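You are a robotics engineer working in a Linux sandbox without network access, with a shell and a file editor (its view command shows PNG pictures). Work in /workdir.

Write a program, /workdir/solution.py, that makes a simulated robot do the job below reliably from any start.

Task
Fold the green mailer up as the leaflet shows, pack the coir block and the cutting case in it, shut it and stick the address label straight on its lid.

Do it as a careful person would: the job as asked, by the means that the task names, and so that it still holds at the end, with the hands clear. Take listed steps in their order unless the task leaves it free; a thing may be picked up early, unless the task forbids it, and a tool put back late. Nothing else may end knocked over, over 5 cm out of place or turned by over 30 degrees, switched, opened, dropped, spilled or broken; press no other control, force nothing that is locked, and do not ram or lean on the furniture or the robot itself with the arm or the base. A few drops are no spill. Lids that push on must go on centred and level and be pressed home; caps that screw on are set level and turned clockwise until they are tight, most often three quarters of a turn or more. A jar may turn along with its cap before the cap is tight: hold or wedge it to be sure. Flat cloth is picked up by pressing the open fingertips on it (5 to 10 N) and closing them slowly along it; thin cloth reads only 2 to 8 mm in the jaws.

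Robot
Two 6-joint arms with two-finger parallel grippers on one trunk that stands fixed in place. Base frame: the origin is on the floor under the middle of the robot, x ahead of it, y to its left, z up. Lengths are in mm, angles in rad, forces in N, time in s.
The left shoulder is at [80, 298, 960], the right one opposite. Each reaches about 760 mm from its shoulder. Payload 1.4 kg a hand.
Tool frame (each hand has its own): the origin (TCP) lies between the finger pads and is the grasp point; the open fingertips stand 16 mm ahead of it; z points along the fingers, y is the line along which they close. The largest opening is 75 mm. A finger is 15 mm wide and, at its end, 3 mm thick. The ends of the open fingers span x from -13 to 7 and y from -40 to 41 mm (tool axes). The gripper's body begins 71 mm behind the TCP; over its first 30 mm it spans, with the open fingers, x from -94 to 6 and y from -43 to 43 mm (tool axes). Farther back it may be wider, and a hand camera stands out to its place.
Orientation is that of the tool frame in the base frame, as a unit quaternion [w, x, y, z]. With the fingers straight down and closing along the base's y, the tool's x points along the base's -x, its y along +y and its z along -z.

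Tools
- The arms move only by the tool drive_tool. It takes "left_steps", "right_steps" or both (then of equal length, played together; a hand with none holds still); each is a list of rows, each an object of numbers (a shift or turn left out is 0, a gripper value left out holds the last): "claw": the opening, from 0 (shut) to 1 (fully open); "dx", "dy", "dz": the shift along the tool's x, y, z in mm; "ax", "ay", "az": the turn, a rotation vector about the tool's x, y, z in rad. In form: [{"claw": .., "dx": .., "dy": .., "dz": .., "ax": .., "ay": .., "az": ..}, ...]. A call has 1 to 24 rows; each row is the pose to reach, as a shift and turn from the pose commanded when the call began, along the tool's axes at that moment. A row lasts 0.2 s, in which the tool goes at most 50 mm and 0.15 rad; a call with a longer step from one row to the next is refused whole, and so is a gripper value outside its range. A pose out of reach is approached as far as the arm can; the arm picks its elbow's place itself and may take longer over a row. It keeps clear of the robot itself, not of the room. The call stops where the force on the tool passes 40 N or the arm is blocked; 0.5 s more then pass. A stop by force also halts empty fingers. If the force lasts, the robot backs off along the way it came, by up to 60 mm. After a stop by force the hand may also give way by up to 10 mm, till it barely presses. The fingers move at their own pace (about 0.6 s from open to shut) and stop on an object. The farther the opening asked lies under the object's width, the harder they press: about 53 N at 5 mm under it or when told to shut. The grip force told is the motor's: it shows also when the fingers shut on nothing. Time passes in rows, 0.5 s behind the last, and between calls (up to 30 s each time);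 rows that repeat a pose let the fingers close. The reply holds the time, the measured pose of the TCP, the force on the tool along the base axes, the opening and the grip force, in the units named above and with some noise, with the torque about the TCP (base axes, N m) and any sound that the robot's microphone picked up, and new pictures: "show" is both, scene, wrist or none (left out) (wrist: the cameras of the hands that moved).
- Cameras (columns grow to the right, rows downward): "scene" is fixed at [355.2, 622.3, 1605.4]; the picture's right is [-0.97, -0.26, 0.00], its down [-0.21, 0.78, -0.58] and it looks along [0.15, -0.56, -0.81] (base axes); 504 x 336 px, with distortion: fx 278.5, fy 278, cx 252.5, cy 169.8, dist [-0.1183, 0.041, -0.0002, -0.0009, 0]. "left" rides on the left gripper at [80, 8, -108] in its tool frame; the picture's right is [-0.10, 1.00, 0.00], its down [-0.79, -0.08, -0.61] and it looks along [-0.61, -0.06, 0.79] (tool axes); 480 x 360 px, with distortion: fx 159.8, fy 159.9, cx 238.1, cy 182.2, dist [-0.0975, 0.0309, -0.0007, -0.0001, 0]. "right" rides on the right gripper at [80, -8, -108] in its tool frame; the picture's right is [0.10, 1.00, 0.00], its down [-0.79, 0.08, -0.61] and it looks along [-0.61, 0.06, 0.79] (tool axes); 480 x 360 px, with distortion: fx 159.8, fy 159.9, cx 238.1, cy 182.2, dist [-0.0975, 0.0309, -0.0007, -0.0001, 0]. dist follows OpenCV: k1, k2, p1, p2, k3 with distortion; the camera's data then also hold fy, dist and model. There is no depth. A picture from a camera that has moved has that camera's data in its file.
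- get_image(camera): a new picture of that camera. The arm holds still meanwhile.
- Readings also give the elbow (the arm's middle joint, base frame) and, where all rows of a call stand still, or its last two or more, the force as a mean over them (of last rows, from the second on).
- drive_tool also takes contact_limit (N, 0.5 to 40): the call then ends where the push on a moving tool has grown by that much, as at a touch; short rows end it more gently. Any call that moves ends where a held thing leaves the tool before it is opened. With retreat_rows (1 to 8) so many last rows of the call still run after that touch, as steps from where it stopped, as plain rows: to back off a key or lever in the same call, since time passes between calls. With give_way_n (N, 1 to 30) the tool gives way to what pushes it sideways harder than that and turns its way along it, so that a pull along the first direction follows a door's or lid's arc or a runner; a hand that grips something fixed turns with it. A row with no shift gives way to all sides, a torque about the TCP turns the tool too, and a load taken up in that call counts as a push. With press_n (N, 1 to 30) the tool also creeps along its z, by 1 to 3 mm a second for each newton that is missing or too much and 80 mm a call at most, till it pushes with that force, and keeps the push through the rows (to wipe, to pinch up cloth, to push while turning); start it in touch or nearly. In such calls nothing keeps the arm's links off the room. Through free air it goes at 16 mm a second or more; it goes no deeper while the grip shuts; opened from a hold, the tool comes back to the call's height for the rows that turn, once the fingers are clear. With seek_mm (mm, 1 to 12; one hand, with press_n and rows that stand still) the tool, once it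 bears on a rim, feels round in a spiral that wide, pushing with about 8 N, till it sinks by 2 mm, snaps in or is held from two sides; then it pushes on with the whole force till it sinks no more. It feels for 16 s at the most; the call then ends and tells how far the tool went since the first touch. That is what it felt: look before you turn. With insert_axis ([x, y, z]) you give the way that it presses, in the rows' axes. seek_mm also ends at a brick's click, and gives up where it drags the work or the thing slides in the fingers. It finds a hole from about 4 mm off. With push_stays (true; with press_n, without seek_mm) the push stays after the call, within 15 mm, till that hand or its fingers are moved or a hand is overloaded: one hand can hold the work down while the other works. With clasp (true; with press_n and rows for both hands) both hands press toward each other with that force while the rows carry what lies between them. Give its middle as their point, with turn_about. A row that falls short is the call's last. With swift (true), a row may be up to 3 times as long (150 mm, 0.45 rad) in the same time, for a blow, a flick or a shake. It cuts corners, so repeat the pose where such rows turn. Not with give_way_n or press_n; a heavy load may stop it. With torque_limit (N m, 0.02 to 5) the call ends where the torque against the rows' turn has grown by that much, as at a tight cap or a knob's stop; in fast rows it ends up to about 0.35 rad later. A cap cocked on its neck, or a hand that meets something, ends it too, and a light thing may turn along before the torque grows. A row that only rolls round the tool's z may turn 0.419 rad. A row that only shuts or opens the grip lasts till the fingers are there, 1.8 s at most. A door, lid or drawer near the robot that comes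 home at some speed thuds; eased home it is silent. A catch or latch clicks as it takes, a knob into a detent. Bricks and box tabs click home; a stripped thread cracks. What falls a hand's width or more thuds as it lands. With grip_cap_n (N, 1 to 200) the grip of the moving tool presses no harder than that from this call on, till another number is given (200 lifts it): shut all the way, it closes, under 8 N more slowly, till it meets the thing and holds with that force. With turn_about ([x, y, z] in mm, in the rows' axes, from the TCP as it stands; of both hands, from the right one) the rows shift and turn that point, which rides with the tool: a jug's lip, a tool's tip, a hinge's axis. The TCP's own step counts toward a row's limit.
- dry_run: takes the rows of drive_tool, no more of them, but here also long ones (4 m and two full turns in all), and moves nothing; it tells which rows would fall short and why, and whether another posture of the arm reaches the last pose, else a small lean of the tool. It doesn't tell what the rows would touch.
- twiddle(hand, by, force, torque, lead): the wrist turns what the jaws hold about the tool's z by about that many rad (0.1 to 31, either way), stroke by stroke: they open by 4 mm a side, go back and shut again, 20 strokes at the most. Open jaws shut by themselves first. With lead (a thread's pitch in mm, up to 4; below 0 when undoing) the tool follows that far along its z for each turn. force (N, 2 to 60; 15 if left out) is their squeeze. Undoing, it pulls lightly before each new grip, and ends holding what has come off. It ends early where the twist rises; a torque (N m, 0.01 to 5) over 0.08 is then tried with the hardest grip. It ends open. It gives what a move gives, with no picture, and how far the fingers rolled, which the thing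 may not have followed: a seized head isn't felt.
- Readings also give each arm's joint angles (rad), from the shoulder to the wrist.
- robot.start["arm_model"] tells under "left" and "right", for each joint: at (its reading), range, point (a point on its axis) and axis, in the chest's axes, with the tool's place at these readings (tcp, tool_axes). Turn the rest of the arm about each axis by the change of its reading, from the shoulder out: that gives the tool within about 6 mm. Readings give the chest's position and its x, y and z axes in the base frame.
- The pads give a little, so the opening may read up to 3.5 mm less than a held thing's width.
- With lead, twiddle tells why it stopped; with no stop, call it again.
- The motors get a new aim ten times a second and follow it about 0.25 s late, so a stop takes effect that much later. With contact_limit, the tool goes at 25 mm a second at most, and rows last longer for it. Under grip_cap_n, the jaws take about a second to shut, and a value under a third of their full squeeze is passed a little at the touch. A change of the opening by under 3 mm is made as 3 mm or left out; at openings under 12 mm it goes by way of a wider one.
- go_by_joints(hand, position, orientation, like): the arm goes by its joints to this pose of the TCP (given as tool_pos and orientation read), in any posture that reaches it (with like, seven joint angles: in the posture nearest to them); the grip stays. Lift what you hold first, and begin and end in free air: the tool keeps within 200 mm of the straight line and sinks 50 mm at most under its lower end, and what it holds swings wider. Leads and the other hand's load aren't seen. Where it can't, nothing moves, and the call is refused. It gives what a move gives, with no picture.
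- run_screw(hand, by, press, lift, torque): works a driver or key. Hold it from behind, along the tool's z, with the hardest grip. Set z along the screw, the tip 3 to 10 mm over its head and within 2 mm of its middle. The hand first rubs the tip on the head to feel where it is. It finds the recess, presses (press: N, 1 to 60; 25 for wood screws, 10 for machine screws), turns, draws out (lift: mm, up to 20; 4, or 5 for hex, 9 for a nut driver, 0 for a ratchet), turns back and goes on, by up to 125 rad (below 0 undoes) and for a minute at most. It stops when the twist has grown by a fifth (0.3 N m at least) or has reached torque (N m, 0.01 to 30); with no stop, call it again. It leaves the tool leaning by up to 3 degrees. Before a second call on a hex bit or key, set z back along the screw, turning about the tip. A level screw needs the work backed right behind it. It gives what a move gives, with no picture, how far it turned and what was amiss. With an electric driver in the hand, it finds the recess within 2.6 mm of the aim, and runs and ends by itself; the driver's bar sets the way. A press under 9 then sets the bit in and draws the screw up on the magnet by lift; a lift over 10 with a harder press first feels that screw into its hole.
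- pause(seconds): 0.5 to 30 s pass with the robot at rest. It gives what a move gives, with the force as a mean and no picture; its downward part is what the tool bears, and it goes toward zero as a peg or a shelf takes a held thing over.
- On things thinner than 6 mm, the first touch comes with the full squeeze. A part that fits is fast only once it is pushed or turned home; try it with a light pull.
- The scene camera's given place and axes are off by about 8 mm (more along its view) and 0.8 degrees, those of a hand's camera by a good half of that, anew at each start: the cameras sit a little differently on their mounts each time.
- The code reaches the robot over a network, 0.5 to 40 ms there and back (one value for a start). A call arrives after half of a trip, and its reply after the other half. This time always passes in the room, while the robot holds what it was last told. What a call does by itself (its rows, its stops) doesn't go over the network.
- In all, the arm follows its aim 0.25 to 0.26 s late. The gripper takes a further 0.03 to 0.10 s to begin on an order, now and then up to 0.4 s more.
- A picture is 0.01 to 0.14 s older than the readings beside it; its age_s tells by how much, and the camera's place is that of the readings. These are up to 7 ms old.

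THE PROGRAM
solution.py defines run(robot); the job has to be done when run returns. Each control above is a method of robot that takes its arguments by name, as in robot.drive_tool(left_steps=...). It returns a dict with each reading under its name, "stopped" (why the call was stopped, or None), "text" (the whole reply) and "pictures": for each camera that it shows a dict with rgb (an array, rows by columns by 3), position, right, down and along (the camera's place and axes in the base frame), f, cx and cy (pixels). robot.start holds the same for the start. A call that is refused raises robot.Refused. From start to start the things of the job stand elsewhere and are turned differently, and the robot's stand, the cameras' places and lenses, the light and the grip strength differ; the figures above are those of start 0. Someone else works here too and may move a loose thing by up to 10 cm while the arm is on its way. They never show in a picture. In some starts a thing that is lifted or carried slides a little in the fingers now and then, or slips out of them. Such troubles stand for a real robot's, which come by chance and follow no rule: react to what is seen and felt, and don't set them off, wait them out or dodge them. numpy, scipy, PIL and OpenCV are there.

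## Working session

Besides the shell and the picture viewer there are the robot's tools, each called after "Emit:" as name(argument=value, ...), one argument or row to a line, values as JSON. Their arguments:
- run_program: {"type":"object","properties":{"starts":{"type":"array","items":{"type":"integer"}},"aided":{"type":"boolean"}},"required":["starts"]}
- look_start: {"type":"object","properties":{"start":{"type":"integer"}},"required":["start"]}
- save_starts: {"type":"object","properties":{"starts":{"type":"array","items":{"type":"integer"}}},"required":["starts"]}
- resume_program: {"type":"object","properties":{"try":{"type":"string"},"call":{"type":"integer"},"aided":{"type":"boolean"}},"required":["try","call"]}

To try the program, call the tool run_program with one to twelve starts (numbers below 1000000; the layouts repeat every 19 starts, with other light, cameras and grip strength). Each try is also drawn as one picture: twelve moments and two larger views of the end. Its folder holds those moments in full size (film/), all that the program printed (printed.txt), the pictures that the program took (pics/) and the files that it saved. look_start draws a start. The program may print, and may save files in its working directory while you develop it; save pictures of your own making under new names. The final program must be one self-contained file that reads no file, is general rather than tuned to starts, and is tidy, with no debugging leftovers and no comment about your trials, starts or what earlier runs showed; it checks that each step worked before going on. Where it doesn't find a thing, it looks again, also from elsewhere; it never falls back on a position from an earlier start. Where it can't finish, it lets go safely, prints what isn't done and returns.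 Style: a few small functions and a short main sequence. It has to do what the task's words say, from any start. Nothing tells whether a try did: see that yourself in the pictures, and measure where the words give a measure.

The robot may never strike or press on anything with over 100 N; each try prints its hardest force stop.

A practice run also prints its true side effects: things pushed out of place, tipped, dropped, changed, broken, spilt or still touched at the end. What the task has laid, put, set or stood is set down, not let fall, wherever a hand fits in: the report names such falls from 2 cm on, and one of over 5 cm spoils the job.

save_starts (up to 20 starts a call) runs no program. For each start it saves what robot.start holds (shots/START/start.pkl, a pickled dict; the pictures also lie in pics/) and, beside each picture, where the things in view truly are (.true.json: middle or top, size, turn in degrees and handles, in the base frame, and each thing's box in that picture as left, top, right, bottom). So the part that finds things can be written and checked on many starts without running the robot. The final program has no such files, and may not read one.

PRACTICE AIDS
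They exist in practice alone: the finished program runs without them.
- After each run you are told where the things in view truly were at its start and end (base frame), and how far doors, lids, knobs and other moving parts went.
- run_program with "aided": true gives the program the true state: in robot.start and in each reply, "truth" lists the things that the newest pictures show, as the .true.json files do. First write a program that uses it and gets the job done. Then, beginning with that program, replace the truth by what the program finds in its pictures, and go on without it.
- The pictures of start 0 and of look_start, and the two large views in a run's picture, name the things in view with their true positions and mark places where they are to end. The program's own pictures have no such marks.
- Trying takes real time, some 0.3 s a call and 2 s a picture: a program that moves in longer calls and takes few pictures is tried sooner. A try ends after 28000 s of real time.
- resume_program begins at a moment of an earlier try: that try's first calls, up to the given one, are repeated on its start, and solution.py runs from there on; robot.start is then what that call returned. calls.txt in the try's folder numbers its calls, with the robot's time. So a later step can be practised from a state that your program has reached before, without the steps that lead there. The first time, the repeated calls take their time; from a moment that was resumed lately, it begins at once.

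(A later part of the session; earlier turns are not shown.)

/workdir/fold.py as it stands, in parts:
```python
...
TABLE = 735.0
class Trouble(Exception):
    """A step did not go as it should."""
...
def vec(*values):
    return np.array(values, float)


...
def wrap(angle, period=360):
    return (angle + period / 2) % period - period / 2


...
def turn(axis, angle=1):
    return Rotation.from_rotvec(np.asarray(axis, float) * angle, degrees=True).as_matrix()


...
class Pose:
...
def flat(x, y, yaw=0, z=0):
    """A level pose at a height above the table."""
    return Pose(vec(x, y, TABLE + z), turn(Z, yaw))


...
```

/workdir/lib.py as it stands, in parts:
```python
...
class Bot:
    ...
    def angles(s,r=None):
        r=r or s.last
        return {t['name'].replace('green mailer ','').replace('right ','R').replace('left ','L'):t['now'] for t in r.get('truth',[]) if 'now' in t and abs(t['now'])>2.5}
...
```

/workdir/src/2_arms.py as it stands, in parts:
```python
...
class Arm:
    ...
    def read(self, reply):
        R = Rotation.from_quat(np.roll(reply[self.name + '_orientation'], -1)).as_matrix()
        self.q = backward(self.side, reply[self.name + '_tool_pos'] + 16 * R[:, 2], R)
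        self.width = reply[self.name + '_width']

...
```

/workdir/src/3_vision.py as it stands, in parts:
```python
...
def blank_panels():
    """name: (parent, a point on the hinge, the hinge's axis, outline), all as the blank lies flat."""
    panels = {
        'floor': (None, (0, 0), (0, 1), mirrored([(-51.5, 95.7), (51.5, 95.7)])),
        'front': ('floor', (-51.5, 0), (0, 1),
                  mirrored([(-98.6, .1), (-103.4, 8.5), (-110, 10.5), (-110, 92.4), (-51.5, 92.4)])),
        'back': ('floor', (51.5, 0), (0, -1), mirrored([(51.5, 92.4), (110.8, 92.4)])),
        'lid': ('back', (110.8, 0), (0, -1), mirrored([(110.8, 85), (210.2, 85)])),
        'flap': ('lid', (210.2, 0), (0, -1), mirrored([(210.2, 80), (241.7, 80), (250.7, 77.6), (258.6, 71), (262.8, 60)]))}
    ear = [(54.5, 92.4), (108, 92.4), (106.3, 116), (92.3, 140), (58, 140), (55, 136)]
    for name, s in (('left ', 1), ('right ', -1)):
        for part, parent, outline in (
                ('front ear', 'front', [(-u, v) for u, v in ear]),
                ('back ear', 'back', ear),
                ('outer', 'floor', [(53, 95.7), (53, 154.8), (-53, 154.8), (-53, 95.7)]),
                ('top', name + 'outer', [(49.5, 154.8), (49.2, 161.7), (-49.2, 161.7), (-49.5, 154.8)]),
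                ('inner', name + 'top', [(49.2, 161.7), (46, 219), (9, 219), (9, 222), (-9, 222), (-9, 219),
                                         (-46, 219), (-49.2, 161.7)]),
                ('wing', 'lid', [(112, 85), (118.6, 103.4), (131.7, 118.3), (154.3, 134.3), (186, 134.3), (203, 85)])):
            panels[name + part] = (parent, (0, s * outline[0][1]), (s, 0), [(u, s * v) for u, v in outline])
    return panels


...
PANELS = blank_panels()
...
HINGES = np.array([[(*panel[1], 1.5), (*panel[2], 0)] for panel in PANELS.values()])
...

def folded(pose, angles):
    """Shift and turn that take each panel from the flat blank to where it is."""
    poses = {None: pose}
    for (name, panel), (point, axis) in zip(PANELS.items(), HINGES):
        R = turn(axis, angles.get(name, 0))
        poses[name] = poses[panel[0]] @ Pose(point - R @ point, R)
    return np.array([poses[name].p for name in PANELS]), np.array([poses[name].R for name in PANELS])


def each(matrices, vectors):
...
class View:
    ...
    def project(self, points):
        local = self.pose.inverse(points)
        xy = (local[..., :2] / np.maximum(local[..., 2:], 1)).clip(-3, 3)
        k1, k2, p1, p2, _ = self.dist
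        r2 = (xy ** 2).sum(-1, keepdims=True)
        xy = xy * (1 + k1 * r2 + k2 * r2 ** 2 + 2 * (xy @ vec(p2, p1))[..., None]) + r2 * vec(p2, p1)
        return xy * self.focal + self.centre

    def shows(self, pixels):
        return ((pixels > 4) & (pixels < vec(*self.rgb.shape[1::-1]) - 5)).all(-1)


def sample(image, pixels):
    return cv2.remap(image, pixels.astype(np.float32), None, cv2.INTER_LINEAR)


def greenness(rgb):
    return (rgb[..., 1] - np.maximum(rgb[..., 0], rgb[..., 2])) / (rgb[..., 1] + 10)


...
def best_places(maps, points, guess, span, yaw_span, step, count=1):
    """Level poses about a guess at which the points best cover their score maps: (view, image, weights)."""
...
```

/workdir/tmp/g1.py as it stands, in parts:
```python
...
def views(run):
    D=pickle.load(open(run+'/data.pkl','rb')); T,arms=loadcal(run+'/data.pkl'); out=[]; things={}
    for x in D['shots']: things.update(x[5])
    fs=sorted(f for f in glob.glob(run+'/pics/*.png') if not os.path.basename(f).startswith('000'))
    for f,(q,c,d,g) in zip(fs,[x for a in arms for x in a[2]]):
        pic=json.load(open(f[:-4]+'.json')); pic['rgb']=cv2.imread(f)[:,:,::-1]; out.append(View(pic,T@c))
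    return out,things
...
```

View /workdir/tmp/c.png

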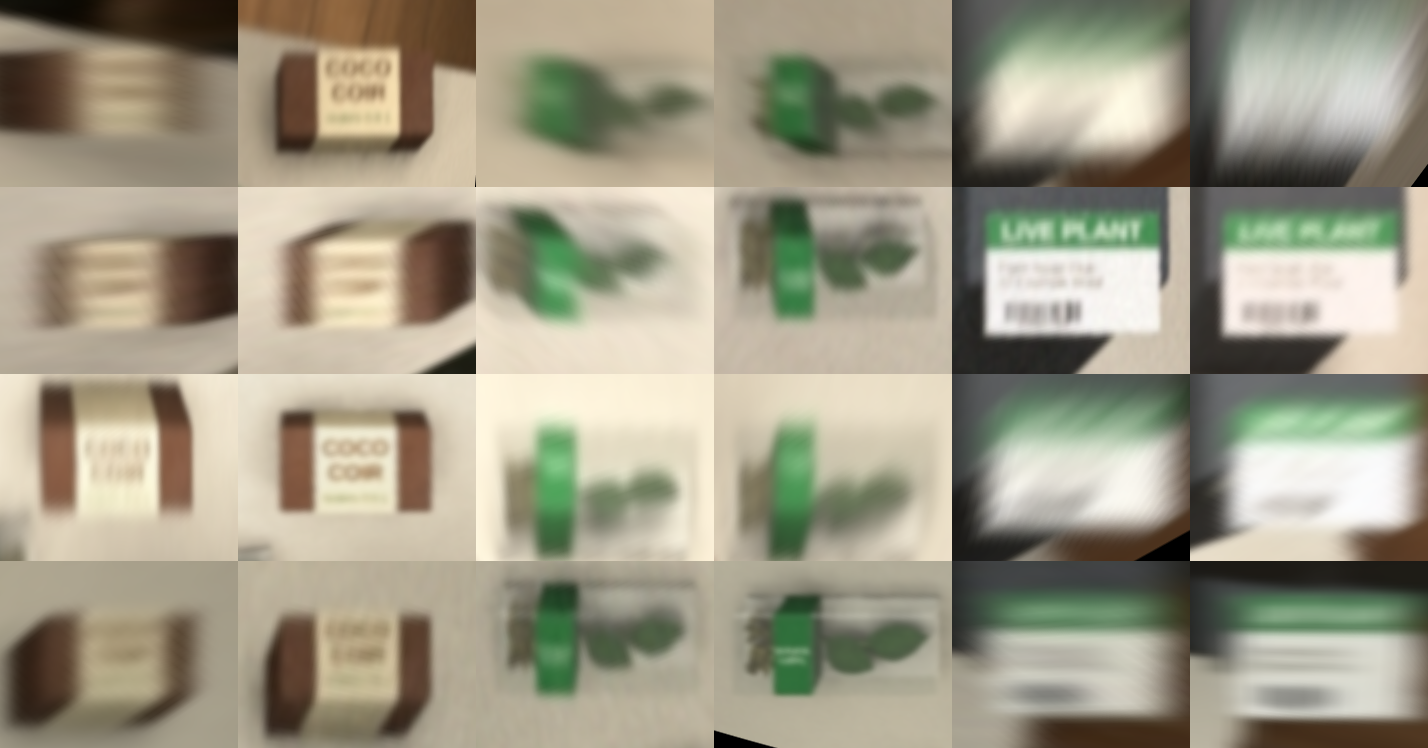

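```bash
cd /workdir; python3 - <<'E'
s=open('src/3_vision.py').read()
s=s.replace('''def folded(pose, angles):
    """Shift and turn that take each panel from the flat blank to where it is."""
    poses = {None: pose}
    for (name, panel), (point, axis) in zip(PANELS.items(), HINGES):
        R = turn(axis, angles.get(name, 0))
        poses[name] = poses[panel[0]] @ Pose(point - R @ point, R)
''','''def folded(pose, angles):
    """Shift and turn that take each panel from the flat blank to where it is.

    The floor's angle is that by which it stands off the table, about the back wall's hinge."""
    poses = {None: pose}
    for (name, panel), (point, axis) in zip(PANELS.items(), HINGES):
        R = turn(axis, angles.get(name, 0))
        poses[name] = poses[panel[0]] @ Pose(point - R @ point, R)
''')
s=s.replace("'floor': (None, (0, 0), (0, 1),","'floor': (None, (51.5, 0), (0, 1),")
s+='''# ---------------------------------------------------------------- the loose things

def pattern(half_size, height, patches):
    """Points over and round a thing, with weights for green, brown and dark; patches say where each colour is."""
    u, v = half_size
    points = np.mgrid[-u - 10:u + 11:4, -v - 10:v + 11:4, height:height + 1].reshape(3, -1).T.astype(float)
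    points[:, :2] -= points[:, :2].mean(0)
    weights = np.zeros_like(points)
    for colour, where in patches.items():
        inside = where(*points[:, :2].T)
        weights[:, colour] = np.where(inside, 1 / inside.mean(), -1 / (1 - inside.mean())) / len(patches)
    return points, weights


GREEN, BROWN, DARK = range(3)
SIZES = {'coir block': (45, 25), 'cutting case': (60, 24), 'label': (35, 50)}
PATTERNS = {
    'coir block': pattern(SIZES['coir block'], 9, {BROWN: lambda u, v: (abs(abs(u) - 35) < 10) & (abs(v) < 25)}),
    'cutting case': pattern(SIZES['cutting case'], 9, {
        GREEN: lambda u, v: (abs(u + 23) < 13) & (abs(v) < 25) | (abs(u - 22) < 28) & (abs(v) < 9)}),
    'label': pattern(SIZES['label'], 0, {
        GREEN: lambda u, v: (abs(u - 24) < 11) & (abs(v) < 50),
        DARK: lambda u, v: (u > 35) | (u > -8) & (abs(v) > 50)})}


def colours(view):
    """How green, how brown and how dark each pixel is, from 0 to 1."""
    red, green, _ = np.moveaxis(view.rgb, -1, 0)
    bright = view.rgb.max(2)
    return np.stack([(greenness(view.rgb) - 0.02) / 0.14, ((red - green) / (red + 10) - 0.1) / 0.16,
                     (0.85 - bright / np.percentile(bright, 85)) / 0.3], -1).clip(0, 1).astype(np.float32)


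def search_thing(view, name, guess, span, yaw_span=180):
    """The pose of a thing near a guess, and how well it matches its pattern (up to 1)."""
    points, weights = PATTERNS[name]
    image = colours(view)
    rough = [(view, cv2.GaussianBlur(image, (0, 0), 1.5), weights[::5])]
    fits = []
    for pose, _ in best_places(rough, points[::5], guess, span, yaw_span, 8, 3):
        for step in (3, 1, 0.4):
            (pose, score), = best_places([(view, image, weights)], points, pose, 3 * step, 4 * step, step)
        fits.append((pose, score))
    return max(fits, key=lambda fit: fit[1])


def top_points(name, pose):
    u, v = SIZES[name]
    return pose(np.mgrid[-u:u:9j, -v:v:5j, 17:18].reshape(3, -1).T)


def feeder_points(label):
    points = np.mgrid[-35:107:10j, -60:60:9j, -72:0:5j].reshape(3, -1).T
    return label(points[(points[:, 0] > -12) | (points[:, 2] == 0)])


def table_edge(views, y):
    """The x at which the pale table ends and the brown floor shows, near a given y."""
    points = np.mgrid[150:460:1.0, y - 250:y + 251:10, TABLE:TABLE + 1].transpose(1, 2, 3, 0)[:, :, 0]
    votes = np.zeros(len(points))
    for view in views:
        pixels = view.project(points)
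        green, brown, dark = np.moveaxis(sample(colours(view), pixels), -1, 0)
        pale = 1 - np.maximum.reduce([green, brown, dark])
        usable = view.shows(pixels) & (points[..., 0] < view.pose.p[0] + 30)
        votes += (np.roll(brown * usable, 3, 0) * np.roll(pale * usable, -3, 0)).sum(1)
    best = slice(votes.argmax() - 6, votes.argmax() + 7)
    if votes.max() < 10:
        raise Trouble("the table's edge was not seen")
    return np.average(points[best, 0, 0], weights=votes[best])


'''
open('src/3_vision.py','w').write(s)
E
./build; cat > tmp/g2.py <<'E'
from g1 import *
import time
for run in sorted(glob.glob('/workdir/runs/071*')):
    V,T=views(run); print(run[-7:],'edge',table_edge(V,100))
    for k,z,n,dy in (('coir block',0,'coir block',0),('cutting case',0,'cutting case',0),('address label',75,'label',90)):
        P=flat(*T[k]['centre'][:2],T[k]['yaw']+dy,z)
        def good(v):
            px=v.project(P(vec((60,30,0),(-60,30,0),(60,-30,0),(-60,-30,0)))); d=v.pose.p-P.p
            return (v.shows(px).all() and ((px[:,1]<165)|(abs(px[:,0]-240)>100)).all())*d[2]/norm(d)**3
        o=[]
        for v in sorted(V,key=good)[-3:]:
            t=time.time(); p,s=search_thing(v,n,flat(480,350,0) if z==0 else flat(420,-300,0,75),200); o+=[(p.p-P.p)[:2],round(wrap(p.yaw-P.yaw,180 if 'coir' in k else 360),1),round(s,2),'|']
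        print('  ',k,*o,round(time.time()-t,1))
E
cd tmp; python3 g2.py
```

```text
_start1 edge 285.2927859052768
   coir block [-1.4  8. ] 1.3 0.57 | [-27.6  -8. ] 45.8 0.47 | [0.4 4.4] -0.6 0.75 | 1.2
   cutting case [ 2.  37.4] -55.1 0.71 | [ -79.4 -127.4] -116.9 0.63 | [0. 7.] 0.3 0.67 | 2.0
   address label [-2. 18.] 92.4 0.42 | [ 10.  -10.6] 3.8 0.68 | [-150.2   91.2] 58.4 0.36 | 2.4
start12 edge 334.071701607395
   coir block [-120. -163.] -61.5 0.32 | [-127.6 -157.2] -71.5 0.49 | [-62.8 -33. ] -49.3 0.51 | 1.0
   cutting case [  6.4 -16.2] 115.2 0.63 | [  5.4 -18. ] 119.6 0.68 | [3.6 6. ] 9.6 0.79 | 1.8
   address label [ 8.4 -7.2] 0.0 0.7 | [-39.4 224. ] 179.2 0.65 | [ 7.  -0.4] 1.8 0.82 | 1.9
start15 edge 234.6583887923401
   coir block [0.  3.4] 3.4 0.69 | [-1.  -5.8] 2.6 0.75 | [1.4 2.6] 0.0 0.79 | 1.1
   cutting case [ 0.4 -1.4] 5.0 0.64 | [-135.4 -152.6] 27.7 0.63 | [ 2. -2.] 6.4 0.86 | 1.8
   address label [-21. 202.] 79.4 0.47 | [ 1.6 -1. ] 2.6 0.61 | [ 2. -9.] 2.6 0.82 | 1.6
_start7 edge 384.1603303711106
   coir block [5.4 5. ] -6.2 0.48 | [6.4 6.4] -2.5 0.43 | [1.4 9.6] -0.2 0.71 | 1.0
   cutting case [6.6 7. ] 7.2 0.67 | [2.  6.4] 9.0 0.79 | [3.6 4.6] 7.4 0.84 | 1.8
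   address label [ 26.8 228.2] 135.8 0.53 | [ 2. -6.] 8.4 0.63 | [2.6 2.4] 2.0 0.82 | 1.8
```

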